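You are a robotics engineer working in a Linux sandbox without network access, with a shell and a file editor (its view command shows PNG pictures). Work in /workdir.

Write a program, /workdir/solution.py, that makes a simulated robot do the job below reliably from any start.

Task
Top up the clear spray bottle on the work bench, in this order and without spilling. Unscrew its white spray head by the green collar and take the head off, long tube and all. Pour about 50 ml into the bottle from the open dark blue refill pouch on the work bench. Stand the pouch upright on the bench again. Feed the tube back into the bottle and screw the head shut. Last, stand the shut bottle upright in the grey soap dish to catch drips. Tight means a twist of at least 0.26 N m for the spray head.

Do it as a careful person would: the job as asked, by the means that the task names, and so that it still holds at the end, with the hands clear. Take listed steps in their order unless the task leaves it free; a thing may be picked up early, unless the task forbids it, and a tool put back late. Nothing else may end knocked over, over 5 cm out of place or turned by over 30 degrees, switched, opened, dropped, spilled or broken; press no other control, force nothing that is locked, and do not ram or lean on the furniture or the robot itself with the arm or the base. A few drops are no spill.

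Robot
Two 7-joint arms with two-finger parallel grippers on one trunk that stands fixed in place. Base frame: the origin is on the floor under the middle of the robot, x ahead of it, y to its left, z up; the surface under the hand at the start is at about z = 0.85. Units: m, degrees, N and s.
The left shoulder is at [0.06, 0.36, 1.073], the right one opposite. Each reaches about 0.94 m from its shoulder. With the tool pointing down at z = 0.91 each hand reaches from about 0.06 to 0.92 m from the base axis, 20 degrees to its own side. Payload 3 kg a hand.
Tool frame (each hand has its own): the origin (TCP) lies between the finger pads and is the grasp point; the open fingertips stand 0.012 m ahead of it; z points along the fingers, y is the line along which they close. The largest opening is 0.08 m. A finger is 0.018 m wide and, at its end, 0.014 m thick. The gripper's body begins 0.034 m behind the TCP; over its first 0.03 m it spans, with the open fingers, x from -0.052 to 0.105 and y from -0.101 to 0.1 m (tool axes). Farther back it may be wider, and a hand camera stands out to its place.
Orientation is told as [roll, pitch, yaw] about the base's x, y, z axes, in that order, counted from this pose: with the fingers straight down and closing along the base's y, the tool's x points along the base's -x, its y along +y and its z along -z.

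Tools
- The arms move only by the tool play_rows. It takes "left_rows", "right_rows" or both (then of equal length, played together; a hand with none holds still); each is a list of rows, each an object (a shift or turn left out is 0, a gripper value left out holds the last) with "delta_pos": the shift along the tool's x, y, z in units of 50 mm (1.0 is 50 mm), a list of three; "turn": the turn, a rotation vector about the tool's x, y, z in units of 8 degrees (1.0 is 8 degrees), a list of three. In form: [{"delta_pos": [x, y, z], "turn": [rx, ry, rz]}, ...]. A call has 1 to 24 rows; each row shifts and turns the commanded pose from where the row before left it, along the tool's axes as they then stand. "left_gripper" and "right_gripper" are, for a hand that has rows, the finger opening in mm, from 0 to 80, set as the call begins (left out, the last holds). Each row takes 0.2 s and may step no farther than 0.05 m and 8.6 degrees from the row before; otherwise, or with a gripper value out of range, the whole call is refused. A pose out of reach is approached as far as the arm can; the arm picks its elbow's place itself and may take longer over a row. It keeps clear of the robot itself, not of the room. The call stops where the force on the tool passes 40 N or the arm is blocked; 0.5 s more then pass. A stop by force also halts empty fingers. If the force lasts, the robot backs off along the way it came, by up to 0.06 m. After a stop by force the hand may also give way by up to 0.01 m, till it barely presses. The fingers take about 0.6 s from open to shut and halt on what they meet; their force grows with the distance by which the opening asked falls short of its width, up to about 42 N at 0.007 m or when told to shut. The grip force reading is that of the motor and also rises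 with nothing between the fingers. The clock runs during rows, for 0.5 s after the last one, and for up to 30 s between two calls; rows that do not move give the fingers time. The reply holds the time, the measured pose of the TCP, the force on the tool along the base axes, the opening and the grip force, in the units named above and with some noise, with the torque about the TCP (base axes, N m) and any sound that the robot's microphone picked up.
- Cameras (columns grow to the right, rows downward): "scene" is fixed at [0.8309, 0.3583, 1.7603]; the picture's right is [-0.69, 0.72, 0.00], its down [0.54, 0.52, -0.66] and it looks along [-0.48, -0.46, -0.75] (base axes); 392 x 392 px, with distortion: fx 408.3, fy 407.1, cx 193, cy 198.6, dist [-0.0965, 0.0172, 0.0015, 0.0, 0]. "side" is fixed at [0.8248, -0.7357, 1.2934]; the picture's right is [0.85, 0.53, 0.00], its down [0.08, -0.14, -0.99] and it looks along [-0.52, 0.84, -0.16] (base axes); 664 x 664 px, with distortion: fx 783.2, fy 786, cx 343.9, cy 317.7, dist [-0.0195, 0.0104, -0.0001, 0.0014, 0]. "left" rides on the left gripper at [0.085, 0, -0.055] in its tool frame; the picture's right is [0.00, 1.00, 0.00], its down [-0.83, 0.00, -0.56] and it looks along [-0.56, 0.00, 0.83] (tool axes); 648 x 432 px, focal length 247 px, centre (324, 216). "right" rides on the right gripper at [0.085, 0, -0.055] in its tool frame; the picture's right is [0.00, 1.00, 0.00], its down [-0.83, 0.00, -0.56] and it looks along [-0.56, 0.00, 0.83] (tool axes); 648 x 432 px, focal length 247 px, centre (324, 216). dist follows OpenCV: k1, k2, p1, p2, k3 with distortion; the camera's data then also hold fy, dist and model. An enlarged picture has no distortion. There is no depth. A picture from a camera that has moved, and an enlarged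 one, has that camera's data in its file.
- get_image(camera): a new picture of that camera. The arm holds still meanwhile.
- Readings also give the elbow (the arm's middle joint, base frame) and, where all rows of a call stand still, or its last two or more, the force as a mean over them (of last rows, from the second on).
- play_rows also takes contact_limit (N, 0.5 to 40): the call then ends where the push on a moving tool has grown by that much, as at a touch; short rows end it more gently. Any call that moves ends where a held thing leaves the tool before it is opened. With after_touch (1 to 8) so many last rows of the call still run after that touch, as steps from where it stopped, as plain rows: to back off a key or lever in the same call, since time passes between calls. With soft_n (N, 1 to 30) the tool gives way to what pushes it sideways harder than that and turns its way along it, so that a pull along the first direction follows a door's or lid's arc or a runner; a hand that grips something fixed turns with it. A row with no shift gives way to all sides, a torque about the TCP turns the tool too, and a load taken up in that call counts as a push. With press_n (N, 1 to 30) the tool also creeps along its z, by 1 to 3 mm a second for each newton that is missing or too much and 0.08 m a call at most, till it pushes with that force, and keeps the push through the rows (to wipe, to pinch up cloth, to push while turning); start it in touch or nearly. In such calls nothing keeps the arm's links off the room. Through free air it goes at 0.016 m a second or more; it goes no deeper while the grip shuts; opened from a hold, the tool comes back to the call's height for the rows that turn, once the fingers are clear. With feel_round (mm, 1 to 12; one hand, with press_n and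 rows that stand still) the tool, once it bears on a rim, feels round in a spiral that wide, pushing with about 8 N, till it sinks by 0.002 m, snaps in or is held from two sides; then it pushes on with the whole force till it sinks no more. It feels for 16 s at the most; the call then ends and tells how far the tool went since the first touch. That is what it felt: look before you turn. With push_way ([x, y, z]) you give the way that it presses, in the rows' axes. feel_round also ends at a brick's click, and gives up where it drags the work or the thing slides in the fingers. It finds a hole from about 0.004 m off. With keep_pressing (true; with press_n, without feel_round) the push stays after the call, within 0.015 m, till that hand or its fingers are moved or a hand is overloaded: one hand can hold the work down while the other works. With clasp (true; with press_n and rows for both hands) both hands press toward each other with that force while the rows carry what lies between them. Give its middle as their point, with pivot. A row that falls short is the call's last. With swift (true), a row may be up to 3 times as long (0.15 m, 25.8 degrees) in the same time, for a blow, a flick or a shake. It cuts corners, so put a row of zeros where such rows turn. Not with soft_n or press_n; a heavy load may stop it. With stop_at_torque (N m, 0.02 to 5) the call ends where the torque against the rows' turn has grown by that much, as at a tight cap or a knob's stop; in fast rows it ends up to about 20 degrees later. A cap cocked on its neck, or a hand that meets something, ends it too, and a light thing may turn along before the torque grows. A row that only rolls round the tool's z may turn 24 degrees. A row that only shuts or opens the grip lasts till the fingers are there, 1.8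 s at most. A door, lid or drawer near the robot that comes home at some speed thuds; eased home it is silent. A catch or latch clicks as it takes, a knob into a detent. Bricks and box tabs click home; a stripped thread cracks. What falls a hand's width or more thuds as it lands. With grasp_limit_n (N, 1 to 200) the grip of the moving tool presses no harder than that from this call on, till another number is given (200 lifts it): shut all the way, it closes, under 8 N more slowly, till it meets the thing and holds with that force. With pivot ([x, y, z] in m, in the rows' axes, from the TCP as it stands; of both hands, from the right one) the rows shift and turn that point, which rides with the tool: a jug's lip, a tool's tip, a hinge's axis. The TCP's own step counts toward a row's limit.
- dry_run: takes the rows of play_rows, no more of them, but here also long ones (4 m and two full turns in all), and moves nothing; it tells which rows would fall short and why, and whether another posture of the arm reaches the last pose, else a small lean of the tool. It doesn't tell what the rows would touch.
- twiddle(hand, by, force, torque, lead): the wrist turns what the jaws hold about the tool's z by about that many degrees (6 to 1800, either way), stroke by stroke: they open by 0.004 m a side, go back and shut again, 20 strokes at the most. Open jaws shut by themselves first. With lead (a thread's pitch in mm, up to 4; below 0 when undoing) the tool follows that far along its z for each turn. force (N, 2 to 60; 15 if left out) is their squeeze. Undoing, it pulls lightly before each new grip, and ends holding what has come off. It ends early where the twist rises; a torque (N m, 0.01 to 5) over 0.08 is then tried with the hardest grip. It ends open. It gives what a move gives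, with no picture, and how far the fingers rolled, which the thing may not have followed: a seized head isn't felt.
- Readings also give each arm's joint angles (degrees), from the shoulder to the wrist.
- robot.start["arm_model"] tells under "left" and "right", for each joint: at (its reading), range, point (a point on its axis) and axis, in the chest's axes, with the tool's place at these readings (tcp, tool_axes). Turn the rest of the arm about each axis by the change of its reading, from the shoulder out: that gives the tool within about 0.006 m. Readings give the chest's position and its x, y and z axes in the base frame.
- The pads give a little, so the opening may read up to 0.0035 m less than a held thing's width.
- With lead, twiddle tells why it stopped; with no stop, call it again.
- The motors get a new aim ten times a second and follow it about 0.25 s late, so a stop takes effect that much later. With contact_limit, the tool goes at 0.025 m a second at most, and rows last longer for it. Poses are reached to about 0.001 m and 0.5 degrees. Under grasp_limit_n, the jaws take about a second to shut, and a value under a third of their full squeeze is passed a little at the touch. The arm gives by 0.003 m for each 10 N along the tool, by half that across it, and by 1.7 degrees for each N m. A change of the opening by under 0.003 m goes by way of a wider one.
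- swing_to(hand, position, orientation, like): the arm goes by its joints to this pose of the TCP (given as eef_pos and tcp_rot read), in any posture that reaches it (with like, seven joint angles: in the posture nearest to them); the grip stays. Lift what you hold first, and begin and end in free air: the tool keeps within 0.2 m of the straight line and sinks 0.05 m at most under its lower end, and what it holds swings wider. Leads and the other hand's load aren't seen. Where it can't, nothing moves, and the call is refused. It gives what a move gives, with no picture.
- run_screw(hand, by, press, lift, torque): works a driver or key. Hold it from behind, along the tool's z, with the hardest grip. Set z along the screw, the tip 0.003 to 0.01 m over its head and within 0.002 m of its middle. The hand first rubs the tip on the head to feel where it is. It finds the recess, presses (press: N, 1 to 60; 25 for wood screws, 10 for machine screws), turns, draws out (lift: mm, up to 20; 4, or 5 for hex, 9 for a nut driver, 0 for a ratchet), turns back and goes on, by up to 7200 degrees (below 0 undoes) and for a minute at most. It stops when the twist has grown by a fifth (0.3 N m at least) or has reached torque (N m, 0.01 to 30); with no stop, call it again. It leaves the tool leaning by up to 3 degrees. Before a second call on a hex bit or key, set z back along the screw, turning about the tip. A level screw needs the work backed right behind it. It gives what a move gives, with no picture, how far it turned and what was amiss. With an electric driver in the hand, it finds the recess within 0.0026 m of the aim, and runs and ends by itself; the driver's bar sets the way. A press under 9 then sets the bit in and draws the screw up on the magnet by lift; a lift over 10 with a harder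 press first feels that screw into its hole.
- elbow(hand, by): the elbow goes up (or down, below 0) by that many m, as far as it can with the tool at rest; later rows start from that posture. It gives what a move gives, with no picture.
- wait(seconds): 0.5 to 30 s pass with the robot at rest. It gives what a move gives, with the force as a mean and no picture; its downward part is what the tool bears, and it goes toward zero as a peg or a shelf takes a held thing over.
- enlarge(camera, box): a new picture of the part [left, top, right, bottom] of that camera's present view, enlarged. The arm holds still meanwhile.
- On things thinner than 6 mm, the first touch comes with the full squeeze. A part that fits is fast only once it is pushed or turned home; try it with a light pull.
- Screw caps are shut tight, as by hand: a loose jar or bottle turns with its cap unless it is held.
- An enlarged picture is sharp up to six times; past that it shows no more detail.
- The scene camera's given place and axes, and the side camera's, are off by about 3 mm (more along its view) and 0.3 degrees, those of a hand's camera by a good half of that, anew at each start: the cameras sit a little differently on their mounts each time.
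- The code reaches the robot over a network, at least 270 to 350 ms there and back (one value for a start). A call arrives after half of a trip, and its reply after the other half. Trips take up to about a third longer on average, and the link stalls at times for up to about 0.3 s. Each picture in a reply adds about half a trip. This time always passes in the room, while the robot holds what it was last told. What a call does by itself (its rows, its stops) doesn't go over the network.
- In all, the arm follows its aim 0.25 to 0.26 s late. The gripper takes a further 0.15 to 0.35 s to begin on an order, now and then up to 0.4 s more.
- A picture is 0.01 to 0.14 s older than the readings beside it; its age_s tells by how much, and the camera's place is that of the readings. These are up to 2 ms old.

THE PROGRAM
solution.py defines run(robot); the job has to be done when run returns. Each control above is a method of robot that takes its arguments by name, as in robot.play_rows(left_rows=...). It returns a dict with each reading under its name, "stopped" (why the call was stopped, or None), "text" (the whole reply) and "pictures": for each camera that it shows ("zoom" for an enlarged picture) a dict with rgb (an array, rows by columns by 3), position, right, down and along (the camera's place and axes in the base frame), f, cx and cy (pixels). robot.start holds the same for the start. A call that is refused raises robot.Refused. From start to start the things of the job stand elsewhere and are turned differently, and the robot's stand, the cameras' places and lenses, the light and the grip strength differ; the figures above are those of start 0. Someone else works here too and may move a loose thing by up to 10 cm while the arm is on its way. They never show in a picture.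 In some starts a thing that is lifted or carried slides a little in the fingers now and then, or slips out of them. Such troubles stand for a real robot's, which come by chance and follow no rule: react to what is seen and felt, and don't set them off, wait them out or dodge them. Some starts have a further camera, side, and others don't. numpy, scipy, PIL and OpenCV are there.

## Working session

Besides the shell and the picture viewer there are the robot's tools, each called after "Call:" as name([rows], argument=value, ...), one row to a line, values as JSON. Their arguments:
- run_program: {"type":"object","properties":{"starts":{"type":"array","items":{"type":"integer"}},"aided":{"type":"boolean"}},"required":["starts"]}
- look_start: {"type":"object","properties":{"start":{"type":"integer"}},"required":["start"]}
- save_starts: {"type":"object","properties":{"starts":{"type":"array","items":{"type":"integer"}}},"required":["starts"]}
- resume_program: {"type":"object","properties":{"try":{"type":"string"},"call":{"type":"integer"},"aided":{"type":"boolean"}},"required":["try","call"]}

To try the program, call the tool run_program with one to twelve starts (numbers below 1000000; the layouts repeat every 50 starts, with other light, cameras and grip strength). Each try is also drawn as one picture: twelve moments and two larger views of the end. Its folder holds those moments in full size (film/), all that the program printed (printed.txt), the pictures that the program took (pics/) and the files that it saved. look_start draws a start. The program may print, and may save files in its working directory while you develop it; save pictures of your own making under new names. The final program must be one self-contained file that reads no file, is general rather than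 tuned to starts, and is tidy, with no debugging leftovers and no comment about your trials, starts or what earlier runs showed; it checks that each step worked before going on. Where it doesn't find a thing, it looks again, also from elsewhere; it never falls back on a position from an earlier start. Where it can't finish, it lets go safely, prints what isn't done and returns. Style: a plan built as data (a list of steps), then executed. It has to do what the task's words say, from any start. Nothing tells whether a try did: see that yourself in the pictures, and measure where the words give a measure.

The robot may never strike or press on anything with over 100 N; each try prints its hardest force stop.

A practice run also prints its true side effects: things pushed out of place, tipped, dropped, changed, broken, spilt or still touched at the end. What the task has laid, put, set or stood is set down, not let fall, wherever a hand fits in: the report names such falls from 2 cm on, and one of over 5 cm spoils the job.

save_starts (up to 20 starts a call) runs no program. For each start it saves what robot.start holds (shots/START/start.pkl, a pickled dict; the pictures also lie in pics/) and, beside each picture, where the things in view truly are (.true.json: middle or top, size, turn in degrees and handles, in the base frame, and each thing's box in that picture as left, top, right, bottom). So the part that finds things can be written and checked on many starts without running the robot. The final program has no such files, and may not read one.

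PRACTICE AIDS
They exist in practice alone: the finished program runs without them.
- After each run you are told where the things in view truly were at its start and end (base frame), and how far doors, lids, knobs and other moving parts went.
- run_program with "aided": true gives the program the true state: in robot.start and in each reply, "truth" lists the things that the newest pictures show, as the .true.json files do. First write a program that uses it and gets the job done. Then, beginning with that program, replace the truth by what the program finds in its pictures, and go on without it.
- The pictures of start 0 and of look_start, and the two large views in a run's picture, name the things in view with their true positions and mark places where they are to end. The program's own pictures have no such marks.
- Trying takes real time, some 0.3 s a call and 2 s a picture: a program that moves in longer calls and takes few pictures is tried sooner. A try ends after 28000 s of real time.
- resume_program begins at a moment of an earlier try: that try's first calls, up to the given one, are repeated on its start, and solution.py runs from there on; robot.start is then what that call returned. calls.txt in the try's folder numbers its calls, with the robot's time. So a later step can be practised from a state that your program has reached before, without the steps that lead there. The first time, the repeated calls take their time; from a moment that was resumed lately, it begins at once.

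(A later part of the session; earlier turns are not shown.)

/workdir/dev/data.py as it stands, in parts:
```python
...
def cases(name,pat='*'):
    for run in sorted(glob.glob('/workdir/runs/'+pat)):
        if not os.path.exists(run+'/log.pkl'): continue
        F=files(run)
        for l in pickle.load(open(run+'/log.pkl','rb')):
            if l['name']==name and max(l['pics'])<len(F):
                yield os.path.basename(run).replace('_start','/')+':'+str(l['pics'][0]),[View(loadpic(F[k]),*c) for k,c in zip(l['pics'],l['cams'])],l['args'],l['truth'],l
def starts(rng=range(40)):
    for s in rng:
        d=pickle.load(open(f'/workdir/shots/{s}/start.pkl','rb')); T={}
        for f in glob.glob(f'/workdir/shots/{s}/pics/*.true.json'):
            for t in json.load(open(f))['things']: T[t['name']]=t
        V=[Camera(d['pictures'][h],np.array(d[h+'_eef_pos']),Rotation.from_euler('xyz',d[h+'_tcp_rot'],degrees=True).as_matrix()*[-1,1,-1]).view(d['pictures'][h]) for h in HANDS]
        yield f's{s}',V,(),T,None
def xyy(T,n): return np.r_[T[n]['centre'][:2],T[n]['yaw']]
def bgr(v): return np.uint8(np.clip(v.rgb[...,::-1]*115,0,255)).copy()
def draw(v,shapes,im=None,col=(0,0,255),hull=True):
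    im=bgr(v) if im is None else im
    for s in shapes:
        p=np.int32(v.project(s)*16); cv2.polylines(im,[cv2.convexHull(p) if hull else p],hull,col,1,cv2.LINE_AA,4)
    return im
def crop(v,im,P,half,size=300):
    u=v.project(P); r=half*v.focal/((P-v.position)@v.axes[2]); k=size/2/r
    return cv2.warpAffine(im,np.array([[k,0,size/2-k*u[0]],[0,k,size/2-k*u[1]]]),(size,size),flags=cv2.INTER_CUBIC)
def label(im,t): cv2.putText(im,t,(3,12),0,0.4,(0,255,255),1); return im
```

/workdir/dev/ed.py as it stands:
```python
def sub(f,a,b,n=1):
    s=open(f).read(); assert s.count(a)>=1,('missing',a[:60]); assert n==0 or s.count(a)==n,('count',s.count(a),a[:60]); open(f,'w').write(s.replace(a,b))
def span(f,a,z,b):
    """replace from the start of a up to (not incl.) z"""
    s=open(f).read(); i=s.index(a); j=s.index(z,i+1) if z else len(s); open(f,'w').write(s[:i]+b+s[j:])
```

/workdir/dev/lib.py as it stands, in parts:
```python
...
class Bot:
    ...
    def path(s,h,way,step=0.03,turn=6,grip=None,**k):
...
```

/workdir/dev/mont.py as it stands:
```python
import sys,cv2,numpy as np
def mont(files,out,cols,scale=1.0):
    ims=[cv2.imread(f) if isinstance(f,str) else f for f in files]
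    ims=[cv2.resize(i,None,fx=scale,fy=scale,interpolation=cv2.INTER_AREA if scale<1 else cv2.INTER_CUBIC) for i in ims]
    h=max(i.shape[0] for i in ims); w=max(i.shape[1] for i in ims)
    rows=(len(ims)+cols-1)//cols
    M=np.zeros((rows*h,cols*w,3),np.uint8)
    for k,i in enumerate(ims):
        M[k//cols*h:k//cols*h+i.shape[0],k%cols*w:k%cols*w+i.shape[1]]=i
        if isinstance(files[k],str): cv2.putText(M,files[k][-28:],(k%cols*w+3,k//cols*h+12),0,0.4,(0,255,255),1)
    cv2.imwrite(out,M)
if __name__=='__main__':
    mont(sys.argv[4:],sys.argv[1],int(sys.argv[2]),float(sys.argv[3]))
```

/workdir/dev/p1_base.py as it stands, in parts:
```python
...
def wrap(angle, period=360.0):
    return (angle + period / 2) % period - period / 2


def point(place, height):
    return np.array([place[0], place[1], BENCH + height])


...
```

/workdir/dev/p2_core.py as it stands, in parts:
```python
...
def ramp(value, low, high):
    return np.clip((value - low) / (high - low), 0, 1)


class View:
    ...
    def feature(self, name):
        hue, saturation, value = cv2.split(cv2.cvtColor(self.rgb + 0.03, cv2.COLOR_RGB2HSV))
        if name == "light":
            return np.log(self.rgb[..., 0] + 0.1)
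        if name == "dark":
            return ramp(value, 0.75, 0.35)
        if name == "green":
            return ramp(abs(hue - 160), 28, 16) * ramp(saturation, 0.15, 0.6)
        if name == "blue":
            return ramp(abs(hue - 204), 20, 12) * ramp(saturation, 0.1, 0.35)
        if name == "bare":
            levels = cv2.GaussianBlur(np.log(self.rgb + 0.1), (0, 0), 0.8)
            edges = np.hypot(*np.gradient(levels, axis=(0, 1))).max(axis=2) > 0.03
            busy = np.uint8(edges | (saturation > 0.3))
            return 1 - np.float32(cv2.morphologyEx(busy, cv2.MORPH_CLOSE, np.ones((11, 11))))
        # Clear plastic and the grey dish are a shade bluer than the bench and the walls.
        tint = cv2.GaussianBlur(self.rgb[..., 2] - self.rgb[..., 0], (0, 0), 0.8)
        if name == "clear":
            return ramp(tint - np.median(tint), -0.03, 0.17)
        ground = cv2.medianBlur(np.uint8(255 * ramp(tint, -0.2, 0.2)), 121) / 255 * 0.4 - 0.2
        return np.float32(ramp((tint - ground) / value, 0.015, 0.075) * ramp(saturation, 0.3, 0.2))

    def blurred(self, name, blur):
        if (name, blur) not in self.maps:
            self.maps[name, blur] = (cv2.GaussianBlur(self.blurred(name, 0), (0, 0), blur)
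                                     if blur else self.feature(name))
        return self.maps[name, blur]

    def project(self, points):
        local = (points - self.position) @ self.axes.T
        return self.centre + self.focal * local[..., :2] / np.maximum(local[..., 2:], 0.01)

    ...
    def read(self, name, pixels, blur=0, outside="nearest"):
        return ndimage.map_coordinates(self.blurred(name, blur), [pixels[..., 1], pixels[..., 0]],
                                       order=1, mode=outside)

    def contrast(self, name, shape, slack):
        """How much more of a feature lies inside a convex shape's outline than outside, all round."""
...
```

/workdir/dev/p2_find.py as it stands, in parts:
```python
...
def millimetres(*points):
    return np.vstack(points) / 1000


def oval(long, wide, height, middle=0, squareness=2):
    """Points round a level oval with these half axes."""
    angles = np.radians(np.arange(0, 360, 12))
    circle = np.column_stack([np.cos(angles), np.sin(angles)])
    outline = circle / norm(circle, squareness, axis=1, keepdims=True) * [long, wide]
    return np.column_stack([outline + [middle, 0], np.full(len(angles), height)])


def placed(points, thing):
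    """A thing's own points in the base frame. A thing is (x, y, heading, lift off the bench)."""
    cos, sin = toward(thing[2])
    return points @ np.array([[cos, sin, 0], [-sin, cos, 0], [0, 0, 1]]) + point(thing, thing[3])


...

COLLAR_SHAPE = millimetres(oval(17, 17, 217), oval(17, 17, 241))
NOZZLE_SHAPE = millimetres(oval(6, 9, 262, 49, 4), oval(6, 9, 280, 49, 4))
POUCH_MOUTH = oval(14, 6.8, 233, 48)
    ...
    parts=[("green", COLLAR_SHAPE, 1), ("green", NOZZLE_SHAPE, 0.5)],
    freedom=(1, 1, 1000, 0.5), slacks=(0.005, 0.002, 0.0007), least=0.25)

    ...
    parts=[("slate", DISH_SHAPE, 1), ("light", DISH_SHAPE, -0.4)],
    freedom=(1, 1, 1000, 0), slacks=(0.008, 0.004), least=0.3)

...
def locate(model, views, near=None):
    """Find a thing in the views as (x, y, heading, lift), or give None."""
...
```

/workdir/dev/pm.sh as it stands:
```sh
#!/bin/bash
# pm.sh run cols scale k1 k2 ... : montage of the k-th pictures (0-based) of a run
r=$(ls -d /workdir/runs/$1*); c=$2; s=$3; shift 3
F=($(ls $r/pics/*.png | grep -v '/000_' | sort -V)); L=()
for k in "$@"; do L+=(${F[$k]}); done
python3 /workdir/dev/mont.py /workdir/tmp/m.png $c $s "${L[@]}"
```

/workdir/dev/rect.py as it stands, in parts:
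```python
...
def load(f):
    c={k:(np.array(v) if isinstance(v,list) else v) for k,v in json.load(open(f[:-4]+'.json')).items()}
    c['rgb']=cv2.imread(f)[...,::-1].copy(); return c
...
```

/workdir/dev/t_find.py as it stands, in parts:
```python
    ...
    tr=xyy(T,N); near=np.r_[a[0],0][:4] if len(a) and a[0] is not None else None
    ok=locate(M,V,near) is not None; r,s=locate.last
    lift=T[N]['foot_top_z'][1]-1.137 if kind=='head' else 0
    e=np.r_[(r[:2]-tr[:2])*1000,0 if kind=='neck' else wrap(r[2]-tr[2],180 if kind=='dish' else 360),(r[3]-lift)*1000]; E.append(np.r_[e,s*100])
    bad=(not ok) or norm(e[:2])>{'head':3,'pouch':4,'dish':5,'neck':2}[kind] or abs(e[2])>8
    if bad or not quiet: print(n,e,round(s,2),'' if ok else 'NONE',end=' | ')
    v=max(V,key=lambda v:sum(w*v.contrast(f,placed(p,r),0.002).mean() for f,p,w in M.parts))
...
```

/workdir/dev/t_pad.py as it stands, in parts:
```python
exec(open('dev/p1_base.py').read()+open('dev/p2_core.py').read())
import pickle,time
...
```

View /workdir/start0/pics/000_side.png

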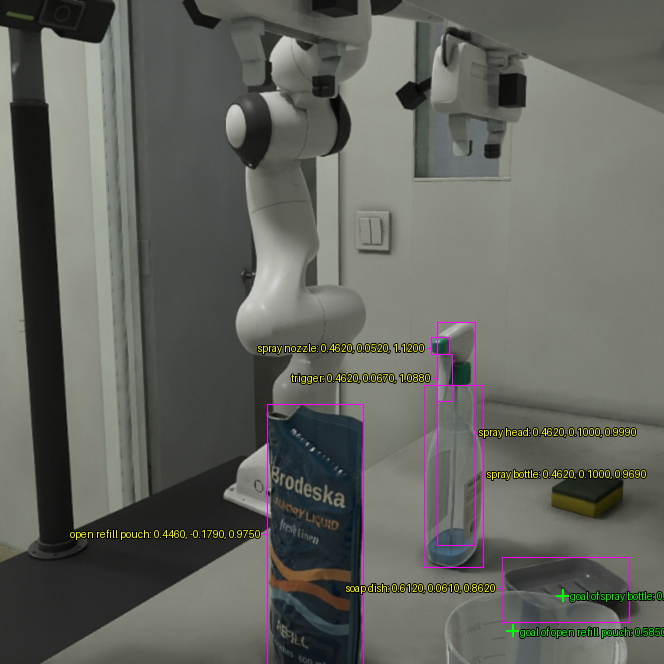

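View /workdir/runs/015_start16/film.png

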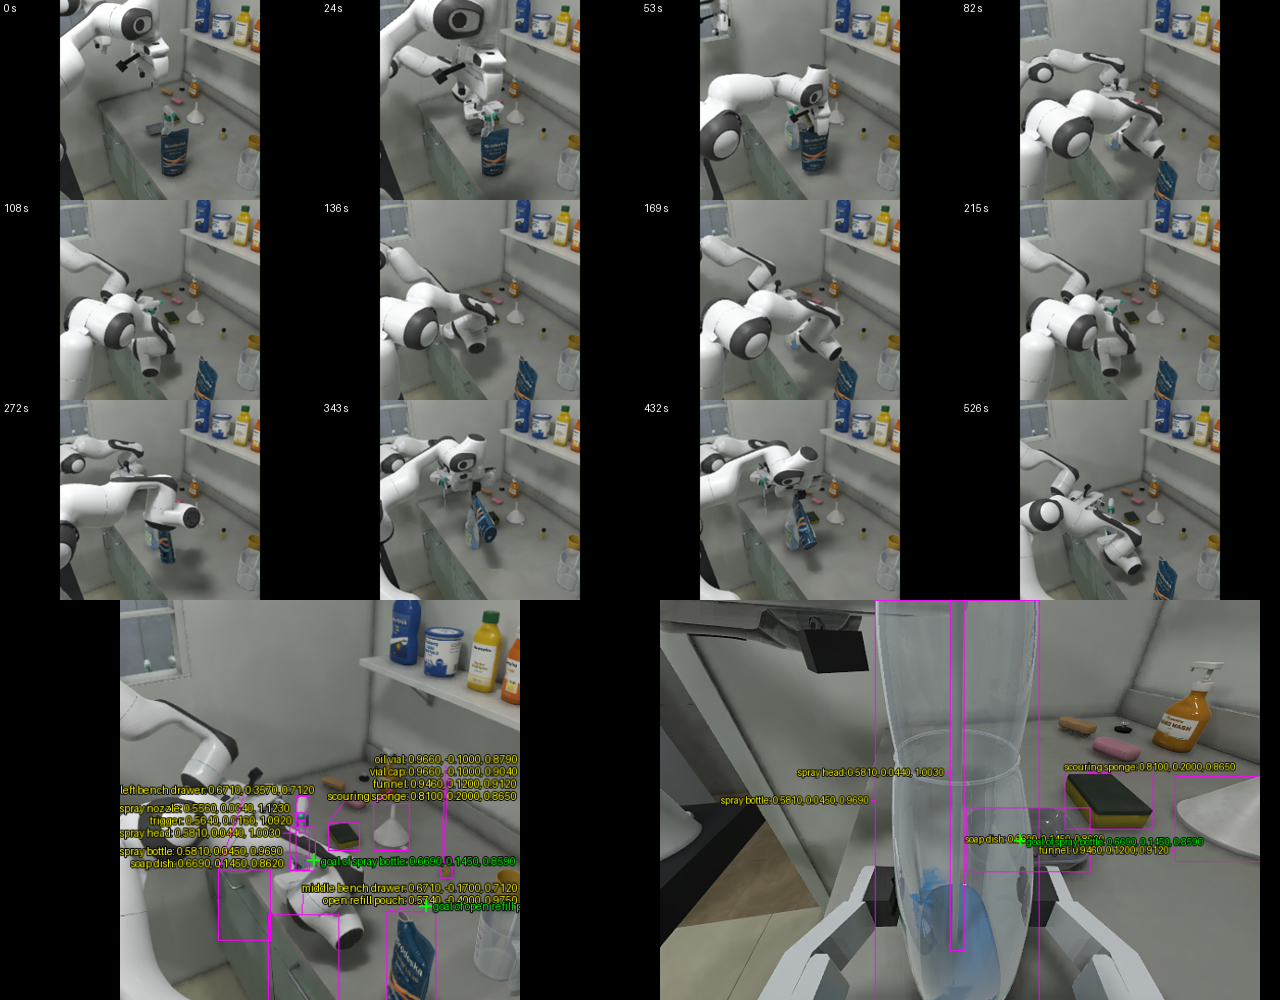

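```bash
cd /workdir && cat runs/015_start16/printed.txt; echo; cat runs/015_start18/printed.txt; echo; python3 - <<'E'
exec(open('/workdir/dev/data.py').read())
for l in pickle.load(open('runs/015_start16/log.pkl','rb')): print(l['name'],l['pics'],end='; ')
print()
print(json.dumps(l['truth'])[:3000])
E
cat dev/lib.py | head -80
```

```text
= survey 0 0 = make_room 6 6 W [0.59 0.04]
= ready_pouch 25 41 W [0.59 0.04]
= ready_bottle 38 71 = unscrew 40 75 = take_head_off 106 218 = pour 117 247 weight -1.4246666666666667 level 63.873333333333335
80.0 -0.1; 82.0 0.0; 84.0 1.5; 86.0 7.6; 87.5 17.2; 88.4 25.1; 89.6 39.5; 89.9 43.6; 90.8 54.1; by weight 54.16241930003402 by level 52.21333333333334
= stand_pouch 238 433 = feed_tube 245 457 = seat_collar 253 482 seat 0 0 -0.0012999999999998846
= screw_shut 259 493 T 0.04 -8; Stopped: the collar is not free from this side. Not done: screw the spray head shut; stand the bottle in the soap dish; take the hands away

= survey 0 0 = make_room 6 6 W [0.46 0.07]
= ready_pouch 25 41 W [0.46 0.05]
= ready_bottle 39 75 = unscrew 56 100 = take_head_off 122 243 = pour 133 272 weight -1.3739999999999999 level 56.613333333333344
80.0 2.5; 81.9 2.4; 83.9 2.9; 85.9 7.7; 87.5 16.1; 88.7 29.5; 89.1 36.4; 90.4 47.1; 89.7 45.7; 90.8 53.2; by weight 45.59972816853548 by level 52.8
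= stand_pouch 259 464 = feed_tube 266 488 = seat_collar 274 513 seat 0 0 0.01580000000000001
seat 0.0016 0 0.01580000000000001
seat 0.0016 60 0.015899999999999997
seat 0.0016 120 0.0003999999999999282
= screw_shut 286 537 T 0.04 -5; Stopped: the collar is not free from this side. Not done: screw the spray head shut; stand the bottle in the soap dish; take the hands away

head [0, 1, 2, 3]; pouch [0, 1, 2, 3]; dish [0, 1, 2, 3]; head [4]; head [5]; pouch [6]; pouch [7]; head [8]; head [9]; head [10]; head [11]; head [12]; head [13]; head [14]; neck [15, 16]; pouch [17]; pouch [18]; level [19]; lip [20, 21]; lip [22, 23]; level [24]; lip [25, 26]; level [27]; lip [28, 29]; level [30]; lip [31, 32]; level [33]; lip [34, 35]; level [36]; lip [37, 38]; level [39]; lip [40, 41]; level [42]; lip [43, 44]; level [45]; lip [46, 47]; level [48]; level [49]; pouch [50]; neck [51, 52]; tip [51, 52]; neck [53, 54]; held [53, 54]; head [55]; 
{"spray bottle": {"name": "spray bottle", "centre": [0.581, 0.045, 0.969], "size": [0.095, 0.053, 0.238], "yaw": -91.0, "tilt": 0, "foot_top_z": [0.85, 1.088]}, "open refill pouch": {"name": "open refill pouch", "centre": [0.574, -0.4, 0.975], "size": [0.126, 0.056, 0.251], "yaw": 80.0, "tilt": 0, "foot_top_z": [0.85, 1.101]}, "bench top": {"name": "bench top", "top": [0.835, -0.17, 0.85], "size": [1.54, 0.69], "yaw": -90.0}, "soap dish": {"name": "soap dish", "centre": [0.669, 0.145, 0.862], "size": [0.125, 0.09, 0.024], "yaw": -8.0, "tilt": 0, "foot_top_z": [0.85, 0.874]}, "spray nozzle": {"name": "spray nozzle", "centre": [0.556, 0.004, 1.123], "handles": [[0.556, 0.003, 1.123]], "moves": "turns", "axis": [-0.53, -0.85, 0.0], "pivot": [0.56, 0.009, 1.123], "now": 90.0, "shut_open": [0.0, 90.0]}, "spray head": {"name": "spray head", "centre": [0.581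, 0.044, 1.003], "size": [0.081, 0.034, 0.275], "yaw": -122.0, "tilt": 0, "foot_top_z": [0.865, 1.14]}, "trigger": {"name": "trigger", "centre": [0.564, 0.016, 1.092], "handles": [[0.56, 0.011, 1.075]], "moves": "turns", "axis": [0.85, -0.53, -0.01], "pivot": [0.566, 0.019, 1.115], "now": -0.0, "shut_open": [0.0, 19.0]}, "utility room light switch": {"name": "utility room light switch", "centre": [0.214, 0.633, 1.203], "handles": [[0.214, 0.634, 1.183]], "moves": "turns", "axis": [1.0, 0.0, 0.0], "pivot": [0.214, 0.635, 1.203], "now": 7.0, "shut_open": [-7.0, 7.0]}, "bathroom light switch": {"name": "bathroom light switch", "centre": [0.187, 0.633, 1.203], "handles": [[0.187, 0.634, 1.183]], "moves": "turns", "axis": [1.0, 0.0, 0.0], "pivot": [0.187, 0.635, 1.203], "now": 7.0, "shut_open": [-7.0, 7.0]}, "scouring sponge": {"name": "scouring sponge", "centre": [0.81, 0.2, 0.865], "corners": [[0.85, 0.241, 0.866], [0.787, 0.252, 0.864], [0.77, 0.159, 0.866], [0.833, 0.148, 0.864]], "top_z": 0.88}, "funnel": {"name": "funnel", "centre": [0.946, 0.12, 0.912], "size": [0.135, 0.115, 0.125], "yaw": -90.0, "tilt": 0, "foot_top_z": [0.85, 0.975]}, "vial cap": {"name": "vial cap", "centre": [0.966, -0.1, 0.904], "size": [0.022, 0.022, 0.016], "yaw": -90.0, "tilt": 0, "foot_top_z": [0.896, 0.912]}, "oil vial": {"name": "oil vial", "centre": [0.966, -0.1, 0.879], "size": [0.027, 0.027, 0.058], "yaw": -90.0, "tilt": 0, "foot_top_z": [0.85, 0.908]}, "middle bench drawer": {"name": "middle bench drawer", "centre": [0.671, -0.17, 0.712], "handles": [[0.456, -0.17, 0.74]], "moves": "slides", "axis": [-1.0, 0.0, 0.0], "now": 0.0, "shut_open": [0.0, 0.34]}, "left bench drawer": {"name": "left bench drawer", "centre": [0.671, 0.357, 0.712], "handles": [[0.456, 0.357, 0.74]], "moves": "slides",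 "axis": [-1.0, 0.0, 0.0], "now": 0.0, "shut_open": [0.0, 0.34]}, "measuring jug": {"name": "measuring jug", "centre": [0.836, -0.42, 0.922], "size": [0.173, 0.12, 0.145], "yaw": -120.0, "tilt": 0, "foot_top_z": [0.85, 0.995], "handles": [[0.795, -0.489, 0.93]]}, "bottle brush": {"name": "bottle brush", "centre": [0.721, -0.75, 0.
import time, pickle
import cv2
import numpy as np
from scipy.spatial.transform import Rotation as Rot

R0 = np.diag([-1.0, 1.0, -1.0])
UP = np.array([0, 0, 1.0])
def unit(v): v=np.asarray(v,float); return v/np.linalg.norm(v)
def rot(axis,deg): return Rot.from_rotvec(unit(axis)*np.radians(deg)).as_matrix()
def from_rpy(rpy): return Rot.from_euler('xyz',rpy,degrees=True).as_matrix()@R0
def to_rpy(R):
    import warnings
    with warnings.catch_warnings():
        warnings.simplefilter('ignore')
        return Rot.from_matrix(R@R0).as_euler('xyz',degrees=True)
def hd(az): return np.array([np.cos(np.radians(az)),np.sin(np.radians(az)),0])
def side_frame(az,dip=0.0,cam_up=True):
    z=hd(az)*np.cos(np.radians(dip))-UP*np.sin(np.radians(dip))
    y=hd(az-90) if cam_up else hd(az+90)
    return np.column_stack([np.cross(y,z),y,z])

class Kin:
    def __init__(s,m,chest):
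        s.at=np.array(m['at']); s.lo,s.hi=np.array(m['range']).T
        s.pt=np.array(m['point'])+chest; s.ax=np.array([unit(a) for a in m['axis']])
        s.tcp=np.array(m['tcp'])+chest; s.R=Rot.from_matrix(np.array(m['tool_axes']).T).as_matrix()
        s.K=[np.array([[0,-a[2],a[1]],[a[2],0,-a[0]],[-a[1],a[0],0]]) for a in s.ax]
    def fk(s,q):
        R=np.eye(3); t=np.zeros(3); P=[];A=[]
        for i,d in enumerate(np.radians(q-s.at)):
            P.append(R@s.pt[i]+t);A.append(R@s.ax[i])
            K=s.K[i]; r=np.eye(3)+np.sin(d)*K+(1-np.cos(d))*K@K
            t=t+R@(s.pt[i]-r@s.pt[i]); R=R@r
        return R@s.tcp+t,R@s.R,np.array(P),np.array(A)
    def ik(s,p,R,q,it=60,m=3):
        q=np.array(q,float)
        for _ in range(it):
            p0,R_,P,A=s.fk(q)
            e=np.r_[p-p0,0.3*Rot.from_matrix(R@R_.T).as_rotvec()]
            if np.linalg.norm(e)<3e-4: return q,True
            J=np.vstack([np.cross(A,p0-P).T,0.3*A.T])
            dq=np.degrees(J.T@np.linalg.solve(J@J.T+1e-4*np.eye(6),e))
            q=np.clip(q+dq*min(1,20/np.abs(dq).max()),s.lo+m,s.hi-m)
        return q,False

class Bot:
    def __init__(s,robot):
        s.r=robot; s.last=robot.start
        s.cmd={h:s.pose(h) for h in('left','right')}
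    def pose(s,h): return np.array(s.last[h+'_eef_pos']),from_rpy(s.last[h+'_tcp_rot'])
    def q(s,h): return np.array(s.last[h+'_joint angles'])
    def call(s,name,**k):
        r=getattr(s.r,name)(**k)
        if 'left_eef_pos' in r: s.last=r
        return r
    def rows(s,h,way,step=0.03,turn=6):
        p,R=s.cmd[h]; out=[]
        for p1,R1 in way:
            rv=Rot.from_matrix(R.T@R1).as_rotvec()
            n=max(1,int(np.ceil(max(np.linalg.norm(p1-p)/step,np.degrees(np.linalg.norm(rv))/turn)-1e-6)))
            dp=(p1-p)/n; dR=Rot.from_rotvec(rv/n).as_matrix()
            for i in range(n):
                row={'delta_pos':(R.T@dp/0.05).tolist(),'turn':(np.degrees(rv/n)/8).tolist()}
                p=p+dp;R=R@dR; out.append((row,(p,R)))
        return out
    def path(s,h,way,step=0.03,turn=6,grip=None,**k):
        rows=s.rows(h,way,step,turn)
        if grip is not None: k[h+'_gripper']=grip
        for i in range(0,len(rows),24):
            c=rows[i:i+24]
            r=s.call('play_rows',**{h+'_rows':[x[0] for x in c]},**k)
            s.cmd[h]=c[-1][1]
            if r['stopped']:
                print('STOP',r['stopped'][:70]); s.cmd[h]=s.pose(h); break
        return r
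    def move(s,h,p,R=None,**k): return s.path(h,[(np.array(p,float),s.cmd[h][1] if R is None else R)],**k)
    def grip(s,h,w,n=5,**k):
        return s.call('play_rows',**{h+'_rows':[{}]*n,h+'_gripper':w},**k)
    def swing(s,h,p,R,like=None):
        k={} if like is None else {'like':[float(x) for x in like]}
```

```bash
cd /workdir && cat > dev/t_cal.py <<'E'
exec(open('/workdir/dev/data.py').read())
C=[(n,V,T) for n,V,a,T,l in cases('head') if len(V)==1 and V[0].focal>300]
print(len(C))
out=[]
for n,V,T in C[2:30:5]:
    tr=np.r_[xyy(T,'spray head'),T['spray head']['foot_top_z'][1]-1.137]
    v=V[0]
    out.append(label(crop(v,draw(v,[placed(p,tr) for f,p,w in HEAD.parts]),point(tr,0.245),0.05,420),n))
    print(n,T['spray head']['centre'],T['spray bottle']['centre'],T['spray head']['foot_top_z'],T['spray head']['yaw'],v.position.round(3).tolist())
mont(out,'tmp/m.png',3)
def sc(p,slack=0.0007):
    s=0
    for n,V,T in C:
        tr=np.r_[xyy(T,'spray head'),T['spray head']['foot_top_z'][1]-1.137]
        s+=V[0].contrast('green',placed(millimetres(oval(p[0],p[0],p[2]),oval(p[1],p[1],p[3])),tr),slack).mean()
    return s/len(C)
r=optimize.minimize(lambda p:-sc(p),[17,17,217,241],method='Powell'); print(r.x.round(2).tolist(),r.fun,sc([17,17,217,241]))
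E
python3 dev/t_cal.py
```

```text
25
014/1:13 [0.463, 0.051, 1.0] [0.463, 0.051, 0.969] [0.863, 1.138] 50.0 [0.407, -0.071, 1.162]
015/16:9 [0.582, 0.042, 0.999] [0.582, 0.042, 0.969] [0.862, 1.137] -87.0 [0.668, 0.147, 1.166]
015/16:14 [0.583, 0.04, 1.003] [0.583, 0.041, 0.969] [0.866, 1.141] -59.0 [0.606, 0.176, 1.164]
015/18:11 [0.462, 0.05, 0.999] [0.462, 0.051, 0.969] [0.862, 1.137] -90.0 [0.558, 0.144, 1.161]
015/18:59 [0.459, 0.052, 1.003] [0.46, 0.053, 0.97] [0.865, 1.141] -118.0 [0.383, 0.159, 1.162]
[16.0, 16.35, 216.96, 238.95] -0.28021738 0.22625189
```

View /workdir/tmp/m.png

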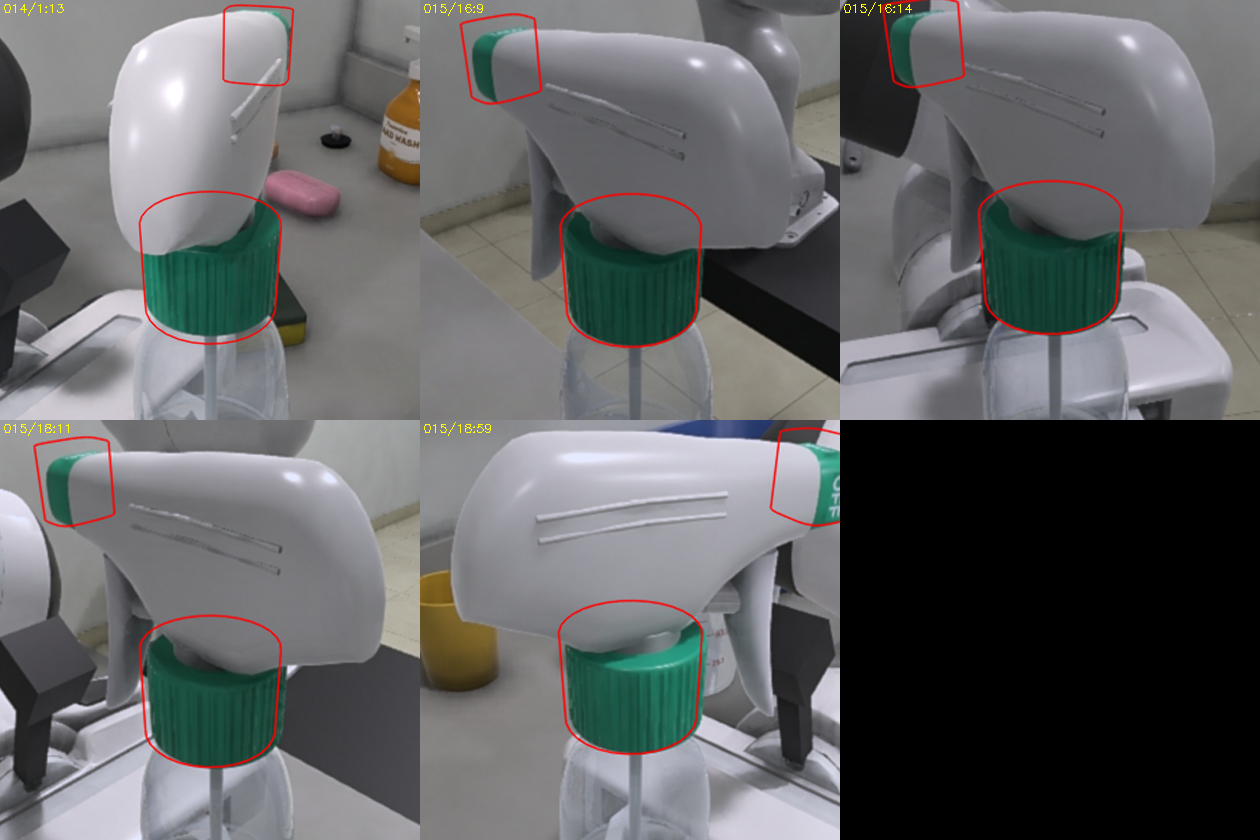

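```bash
cd /workdir && python3 - <<'E'
import sys; sys.path.insert(0,'dev')
from ed import *
f='dev/p2_find.py'
sub(f,'oval(17, 17, 217), oval(17, 17, 241)','oval(16.3, 16.3, 217), oval(16.5, 16.5, 239.5)')
sub(f,'oval(6, 9, 262, 49, 4), oval(6, 9, 280, 49, 4)','oval(6, 8, 262, 49, 3), oval(6, 8, 279, 49, 3)')
sub(f,'freedom=(1, 1, 1000, 0.5)','freedom=(1, 1, 1000, 0)')
sub('dev/t_find.py','''    ok=locate(M,V,near) is not None; r,s=locate.last
    lift=T[N]['foot_top_z'][1]-1.137 if kind=='head' else 0
''','''    lift=T[N]['foot_top_z'][1]-1.137 if kind=='head' else 0
    if near is not None and len(a[0])<4: near[3]=lift
    ok=locate(M,V,near) is not None; r,s=locate.last
''')
E
python3 dev/t_find.py head '*'; python3 dev/t_find.py head starts q;  python3 dev/t_find.py dish '*'; python3 dev/t_find.py dish starts q
```

```text
014/1:0 [ 1.3  1.1 -2.6  0. ] 0.47  | 014/1:6 [  -0.5 -100.1 -179.2    0. ] 0.15 NONE | 014/1:7 [-1.3 -0.7  0.   0. ] 0.41  | 014/1:8 [-1.2  0.1 -0.2  0. ] 0.48  | 014/1:9 [-0.8 -1.  -0.   0. ] 0.41  | 014/1:10 [-1.9 -0.7 -0.4  0. ] 0.47  | 014/1:11 [-1.2 -0.1 -0.1  0. ] 0.56  | 014/1:12 [   1.2    2.7 -161.5    0. ] 0.42  | 014/1:13 [   1.     2.  -161.8    0. ] 0.5  | 014/1:14 [-0.3  2.6  0.1  0. ] 0.48  | 014/1:15 [ -0.4   2.1 134.5   0. ] 0.53  | 014/1:16 [-1.1 -1.3  0.8  0. ] 0.41  | 014/1:17 [-0.4 -0.7  1.9  0. ] 0.5  | 014/1:18 [-1.4 -1.7 -0.3  0. ] 0.45  | 014/1:19 [-1.2 -1.1  0.4  0. ] 0.53  | 015/16:0 [ 0.6  0.4 -1.8  0. ] 0.53  | 015/16:4 [-0.8 -0.7 -0.1  0. ] 0.35  | 015/16:5 [-0.8  0.5  0.5  0. ] 0.47  | 015/16:8 [-0.5 -0.1 -0.7  0. ] 0.33  | 015/16:9 [-0.4  0.5 -0.6  0. ] 0.57  | 015/16:10 [-0.5 -0.3  1.   0. ] 0.56  | 015/16:11 [ 1.4  1.2 -0.1  0. ] 0.47  | 015/16:12 [1.  1.2 0.2 0. ] 0.56  | 015/16:13 [-0.2  0.2  0.8  0. ] 0.52  |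 015/16:14 [-0.5  1.1 18.7  0. ] 0.6  | 015/16:55 [-0.4 -0.6 -0.4  0. ] 0.6  | 015/18:0 [ 0.2  2.9 -1.1  0. ] 0.5  | 015/18:4 [-3.   1.1  1.6  0. ] 0.37  | 015/18:5 [-1.3  1.6 -0.   0. ] 0.45  | 015/18:8 [-0.9  1.   0.4  0. ] 0.32  | 015/18:9 [-1.1  1.3  0.1  0. ] 0.47  | 015/18:10 [-0.4  1.7 19.   0. ] 0.53  | 015/18:11 [-0.6  1.8 18.5  0. ] 0.55  | 015/18:12 [ 2.   2.3 -0.5  0. ] 0.42  | 015/18:13 [ 0.6  2.8 -0.1  0. ] 0.51  | 015/18:14 [-0.2  0.7  1.8  0. ] 0.52  | 015/18:15 [-1.6  0.2 17.9  0. ] 0.54  | 015/18:59 [-1.5 -0.5 -0.2  0. ] 0.61  | 015/18:60 [-2.5 -0.4 -0.1  0. ] 0.63  | 015/37:0 [ 0.8  2.9 -0.4  0. ] 0.49  | 015/5:0 [ 0.6  1.1 -0.2  0. ] 0.47  | 015/5:4 [-0.3  0.7 -0.2  0. ] 0.31  | 015/5:5 [0.4 0.7 1.4 0. ] 0.5  | 
n 43 time 0.45 median [-0.5  0.7 -0.1  0.  49.3] mad [1.  1.5 0.7 0.  5.7] min score 14.707151412963867
s4 [ 0.9  3.2 -0.5  0. ] 0.48  | s12 [ 179.6  128.6 -127.     0. ] 0.0 NONE | s18 [-0.4  3.3 -0.3  0. ] 0.57  | s25 [ 27.9  -6.4 -33.6   0. ] 0.21 NONE | s34 [-25.6  -3.1  30.    0. ] 0.24 NONE | s37 [ -7.1 -93.9 170.6   0. ] 0.29  | 
n 40 time 0.72 median [ 0.5  1.4 -1.   0.  52.1] mad [0.7 1.1 0.6 0.  6. ] min score 0.0005430314922705293
014/1:0 [-0.7 -2.3 -0.7  0. ] 0.52  | 015/16:0 [-0.8  1.   0.1  0. ] 0.68  | 015/18:0 [-1.   0.9 -1.5  0. ] 0.69  | 015/37:0 [1.1 1.7 0.5 0. ] 0.68  | 015/5:0 [-0.1  0.6 -1.1  0. ] 0.73  | 
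n 5 time 1.65 median [-0.7  0.9 -0.7  0.  68.4] mad [0.5 0.4 1.1 0.  1.4] min score 51.66602325439453

n 40 time 0.93 median [ 0.2  0.  -0.   0.  77.5] mad [1.1 1.6 0.7 0.  7.7] min score 35.08802795410156
```

View /workdir/tmp/dish.png

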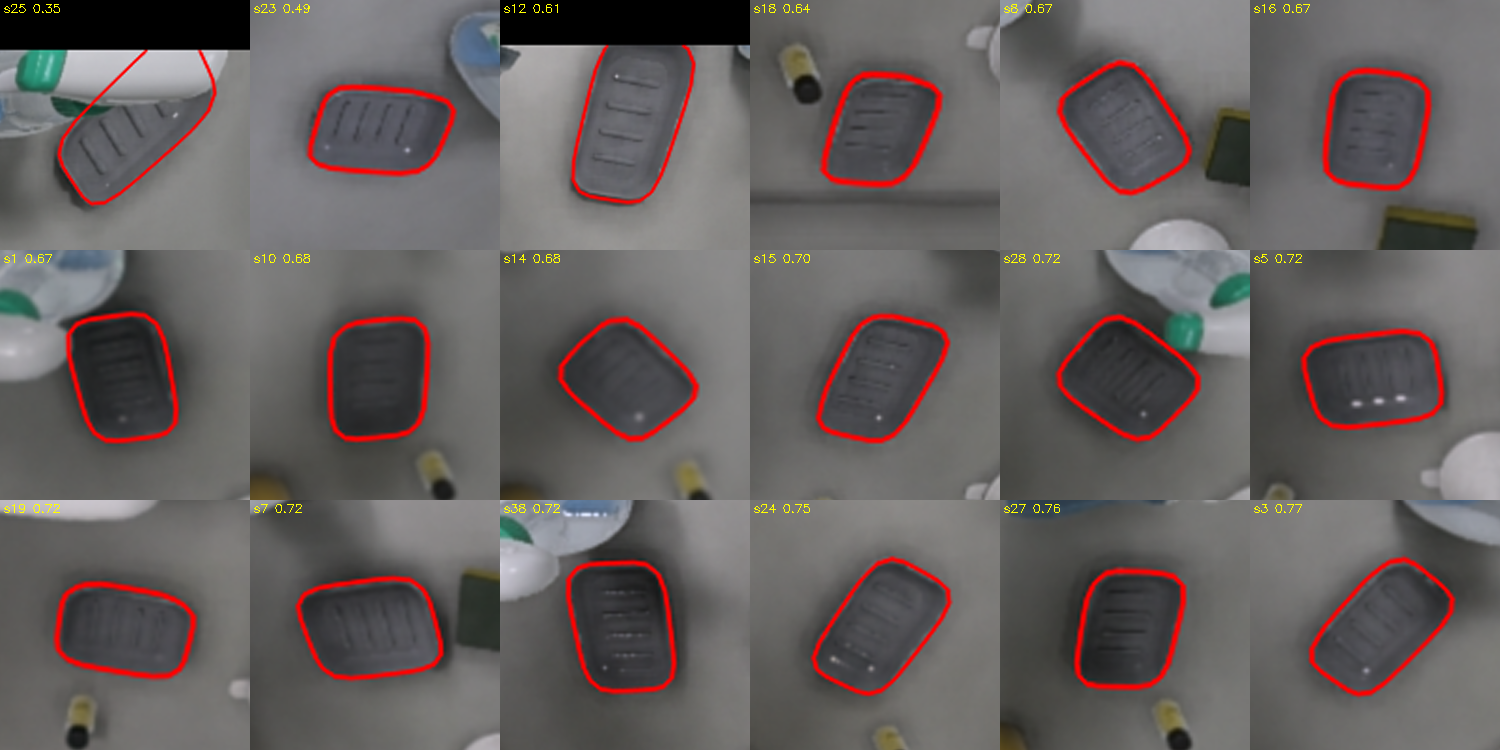

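```bash
cd /workdir && python3 - <<'E'
exec(open('/workdir/dev/data.py').read())
for n,V,a,T,l in cases('head'):
    if len(a): print(n,np.round(wrap(a[0][2]-T['spray head']['yaw'])),end=' | ')
E
echo; python3 dev/t_find.py pouch starts q; cp tmp/pouch.png tmp/pouch_s.png; python3 dev/t_find.py pouch '*'; dev/pm.sh 015_start16 3 0.8 6 7 17 18 50 1
```

```text
014/1:6 0.0 | 014/1:7 0.0 | 014/1:8 0.0 | 014/1:9 0.0 | 014/1:10 0.0 | 014/1:11 0.0 | 014/1:12 0.0 | 014/1:13 0.0 | 014/1:14 2.0 | 014/1:15 0.0 | 014/1:16 2.0 | 014/1:17 0.0 | 014/1:18 0.0 | 014/1:19 0.0 | 015/16:4 0.0 | 015/16:5 0.0 | 015/16:8 -3.0 | 015/16:9 0.0 | 015/16:10 1.0 | 015/16:11 0.0 | 015/16:12 0.0 | 015/16:13 0.0 | 015/16:14 3.0 | 015/16:55 14.0 | 015/18:4 0.0 | 015/18:5 0.0 | 015/18:8 0.0 | 015/18:9 0.0 | 015/18:10 3.0 | 015/18:11 0.0 | 015/18:12 0.0 | 015/18:13 2.0 | 015/18:14 2.0 | 015/18:15 0.0 | 015/18:59 18.0 | 015/18:60 0.0 | 015/5:4 0.0 | 015/5:5 0.0 | 
s3 [ 51.4 -10.1 177.8   0. ] 0.18 NONE | s4 [145.2 154.4 -56.2   0. ] 0.09 NONE | s6 [-0.5  5.   2.6  0. ] 0.18 NONE | s9 [ 56.8 273.5 172.9   0. ] 0.12 NONE | s12 [ -4.2 -15.  171.3   0. ] 0.09 NONE | s13 [-1.9 -1.6  2.6  0. ] 0.21 NONE | s16 [ 4.1 -4.9 -3.3  0. ] 0.31  | s17 [2.2 2.6 1.2 0. ] 0.17 NONE | s22 [-14.4  24.    2.4   0. ] 0.3  | s24 [  14.7   77.5 -119.6    0. ] 0.13 NONE | s25 [ -0.4  -0.3 176.7   0. ] 0.27  | s26 [  1.5  -0.1 173.6   0. ] 0.3  | s28 [-0.9  1.   0.3  0. ] 0.22 NONE | s29 [ 1.4 -3.8  0.7  0. ] 0.25 NONE | s30 [ 1.  -9.3  2.9  0. ] 0.29  | s31 [  -0.7   -1.9 -177.     0. ] 0.3  | s33 [0.7 1.6 0.5 0. ] 0.24 NONE | s35 [ 70.8 121.6  64.8   0. ] 0.15 NONE | s36 [ 131.3  262.7 -133.6    0. ] 0.09 NONE | s39 [ 10.4 -84.9 158.5   0. ] 0.1 NONE | 
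n 40 time 0.94 median [ 0.8 -0.3  0.8  0.  29. ] mad [ 1.9  2.3  2.5  0.  12.4] min score 8.611299514770508
014/1:0 [  -1.6   -0.8 -175.4    0. ] 0.3  | 014/1:4 [   5.1    0.3 -179.     0. ] 0.35  | 014/1:5 [ 1.9  0.6 -0.1  0. ] 0.46  | 014/1:22 [   2.3    7.9 -179.8    0. ] 0.3  | 014/1:23 [-0.5  8.6 -2.4  0. ] 0.36  | 014/1:97 [ 0.   9.8 -2.2  0. ] 0.36  | 015/16:0 [0.9 0.6 0.2 0. ] 0.36  | 015/16:6 [1.8 0.2 0.7 0. ] 0.28  | 015/16:7 [ 1.  -0.1  1.   0. ] 0.31  | 015/16:17 [10.4 -1.5  9.9  0. ] 0.32  | 015/16:18 [ -5.9 -23.   -3.1   0. ] 0.36  | 015/16:50 [ -5.8 -20.5  -2.6   0. ] 0.37  | 015/18:0 [-0.3  0.2  0.1  0. ] 0.28  | 015/18:6 [   6.4    1.5 -180.     0. ] 0.34  | 015/18:7 [ 1.7  2.4 -2.2  0. ] 0.48  | 015/18:18 [9.9 1.2 9.2 0. ] 0.31  | 015/18:19 [ 0.9  9.1 -2.7  0. ] 0.36  | 015/18:54 [ -5.2 -19.6  -3.1   0. ] 0.36  | 015/37:0 [ 2.4  1.3 -0.4  0. ] 0.38  | 015/5:0 [0.9 0.9 1.7 0. ] 0.33  | 015/5:6 [-95.   19.4  96.6   0. ] 0.14 NONE | 
n 21 time 0.76 median [ 0.9  0.6 -2.2  0.  34.6] mad [2.1 2.1 3.4 0.  4.5] min score 14.301822662353516
```

View /workdir/tmp/pouch_s.png

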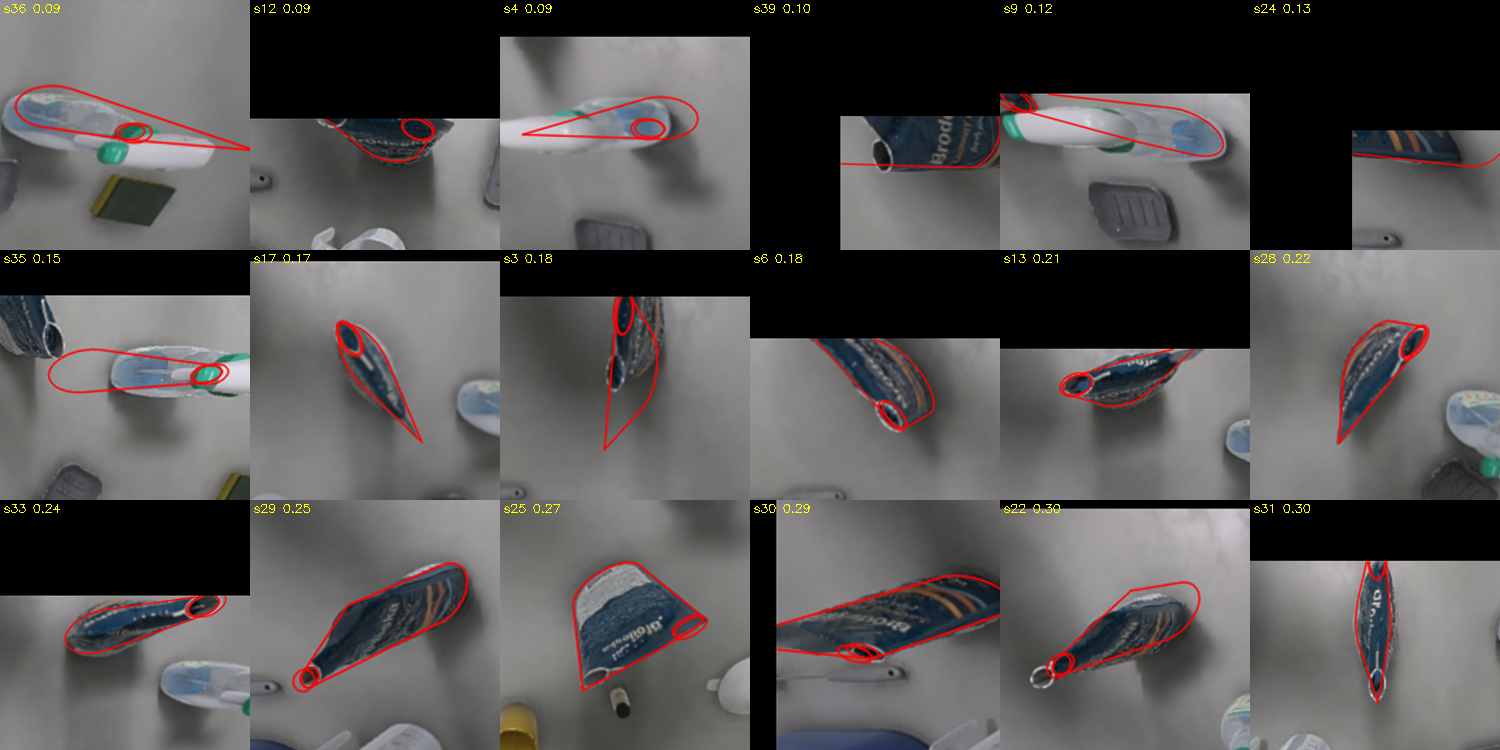

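View /workdir/tmp/m.png

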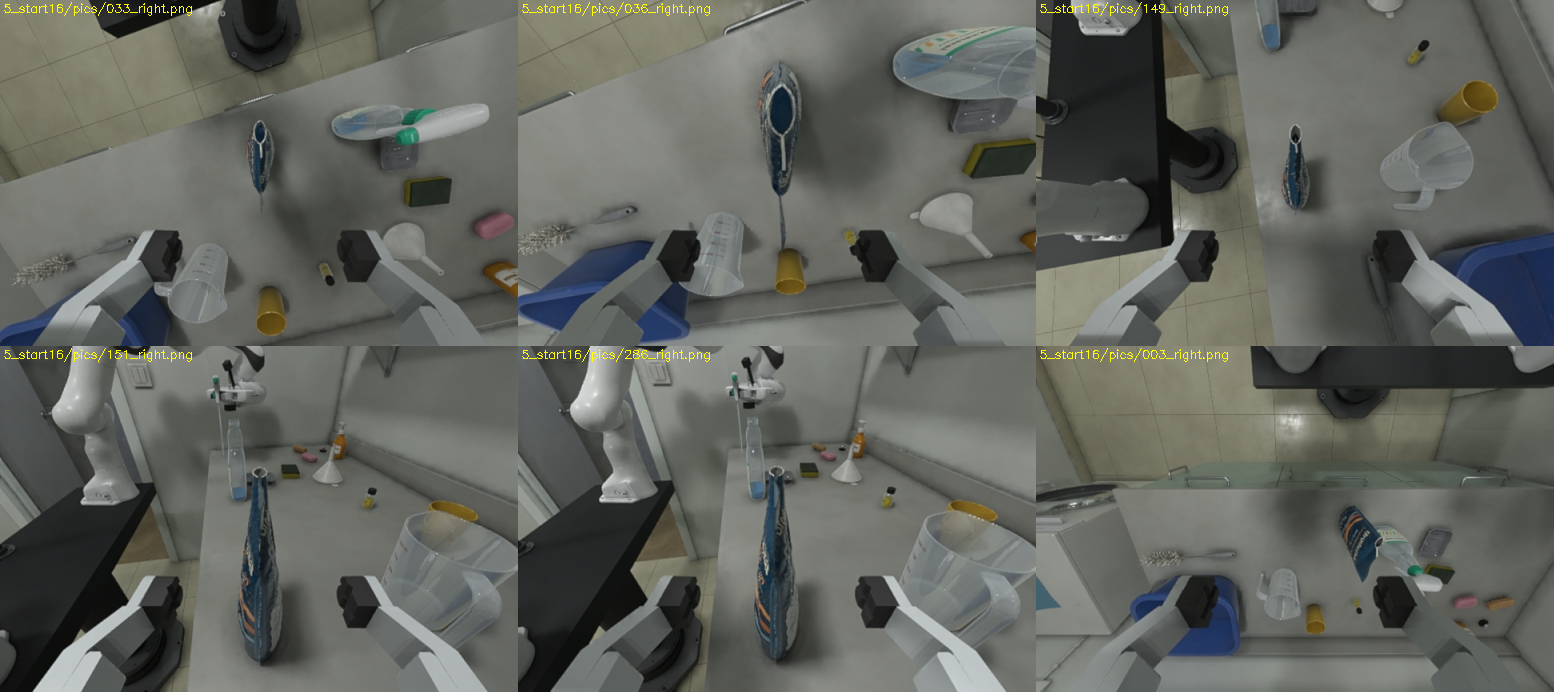

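```bash
cd /workdir && python3 - <<'E'
import sys; sys.path.insert(0,'dev')
from ed import *
sub('dev/p2_core.py','''        if name == "bare":''','''        if name == "line":
            light = self.blurred("light", 0)
            width = 2 * round(self.focal / 100) + 3
            return ramp(cv2.morphologyEx(light, cv2.MORPH_TOPHAT, np.ones((width, width))), 0.05, 0.6)
        if name == "bare":''')
E
cat > dev/t_cal.py <<'E'
exec(open('/workdir/dev/data.py').read())
C=[]
for n,V,a,T,l in list(cases('pouch'))+list(starts(range(0,40,2))):
    tr=np.r_[xyy(T,'open refill pouch'),0]
    for v in V:
        u=v.project(placed(millimetres([48,0,233],[-62,0,251],[0,0,0]),tr))
        if (u>15).all() and (u<[633,417]).all() and v.contrast('blue',placed(POUCH.parts[0][1],tr),0.003).mean()>0.15: C.append((n,v,tr))
print(len(C))
def ring(p):
    o=oval(p[0],p[1],p[2],p[3],p[5]); o[:,2]+=p[4]*(o[:,0]-p[3])/14; return millimetres(o)
def sc(p): return np.mean([v.read('line',v.project(placed(ring(p),tr)),0.7).mean() for n,v,tr in C])
p0=[14,6.8,233,48,0,2]
r=optimize.minimize(lambda p:-sc(p),p0,method='Nelder-Mead',options=dict(initial_simplex=np.vstack([p0,p0+np.diag([1,1,2,1,1,.2])]),xatol=.05,fatol=1)); print(r.x.round(2).tolist(),r.fun,sc(p0)); R=ring(r.x)
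def body(p): return millimetres([p[0],0,p[1]],[p[2],0,p[1]],R*1000,oval(p[3],p[4],0),oval(p[5],p[6],70),oval(p[7],p[8],150))
def sb(p): return np.mean([v.contrast('blue',placed(body(p),tr),0.002).mean() for n,v,tr in C])
p0=np.array([-62,251,17,56,27,57,24,58,16.])
r=optimize.minimize(lambda p:-sb(p),p0,method='Nelder-Mead',options=dict(initial_simplex=np.vstack([p0,p0+2*np.eye(9)]),xatol=.2,fatol=1)); print(r.x.round(1).tolist(),r.fun,sb(p0))
out=[]
C.sort(key=lambda c:norm(c[1].position-point(c[2],0.23)))
for n,v,tr in C[:24:3]:
    P=placed(millimetres([25,0,233]),tr)[0]
    out.append(label(crop(v,bgr(v),P,0.06,300),n)); 
    im=np.uint8(np.dstack([v.blurred('blue',0),v.blurred('line',0),0*v.blurred('line',0)])*255).copy()
    out.append(crop(v,draw(v,[placed(R,tr),placed(body(r.x),tr)],im),P,0.06,300))
mont(out,'tmp/m.png',4)
E
python3 dev/t_cal.py
```

```text
48
[14.35, 7.84, 234.53, 47.63, -0.25, 1.85] -0.4216674864292145 0.39663544
[-60.9, 249.7, 27.9, 50.1, 16.2, 58.3, 11.3, 58.7, 10.7] -0.3048599660396576 0.22734857
```

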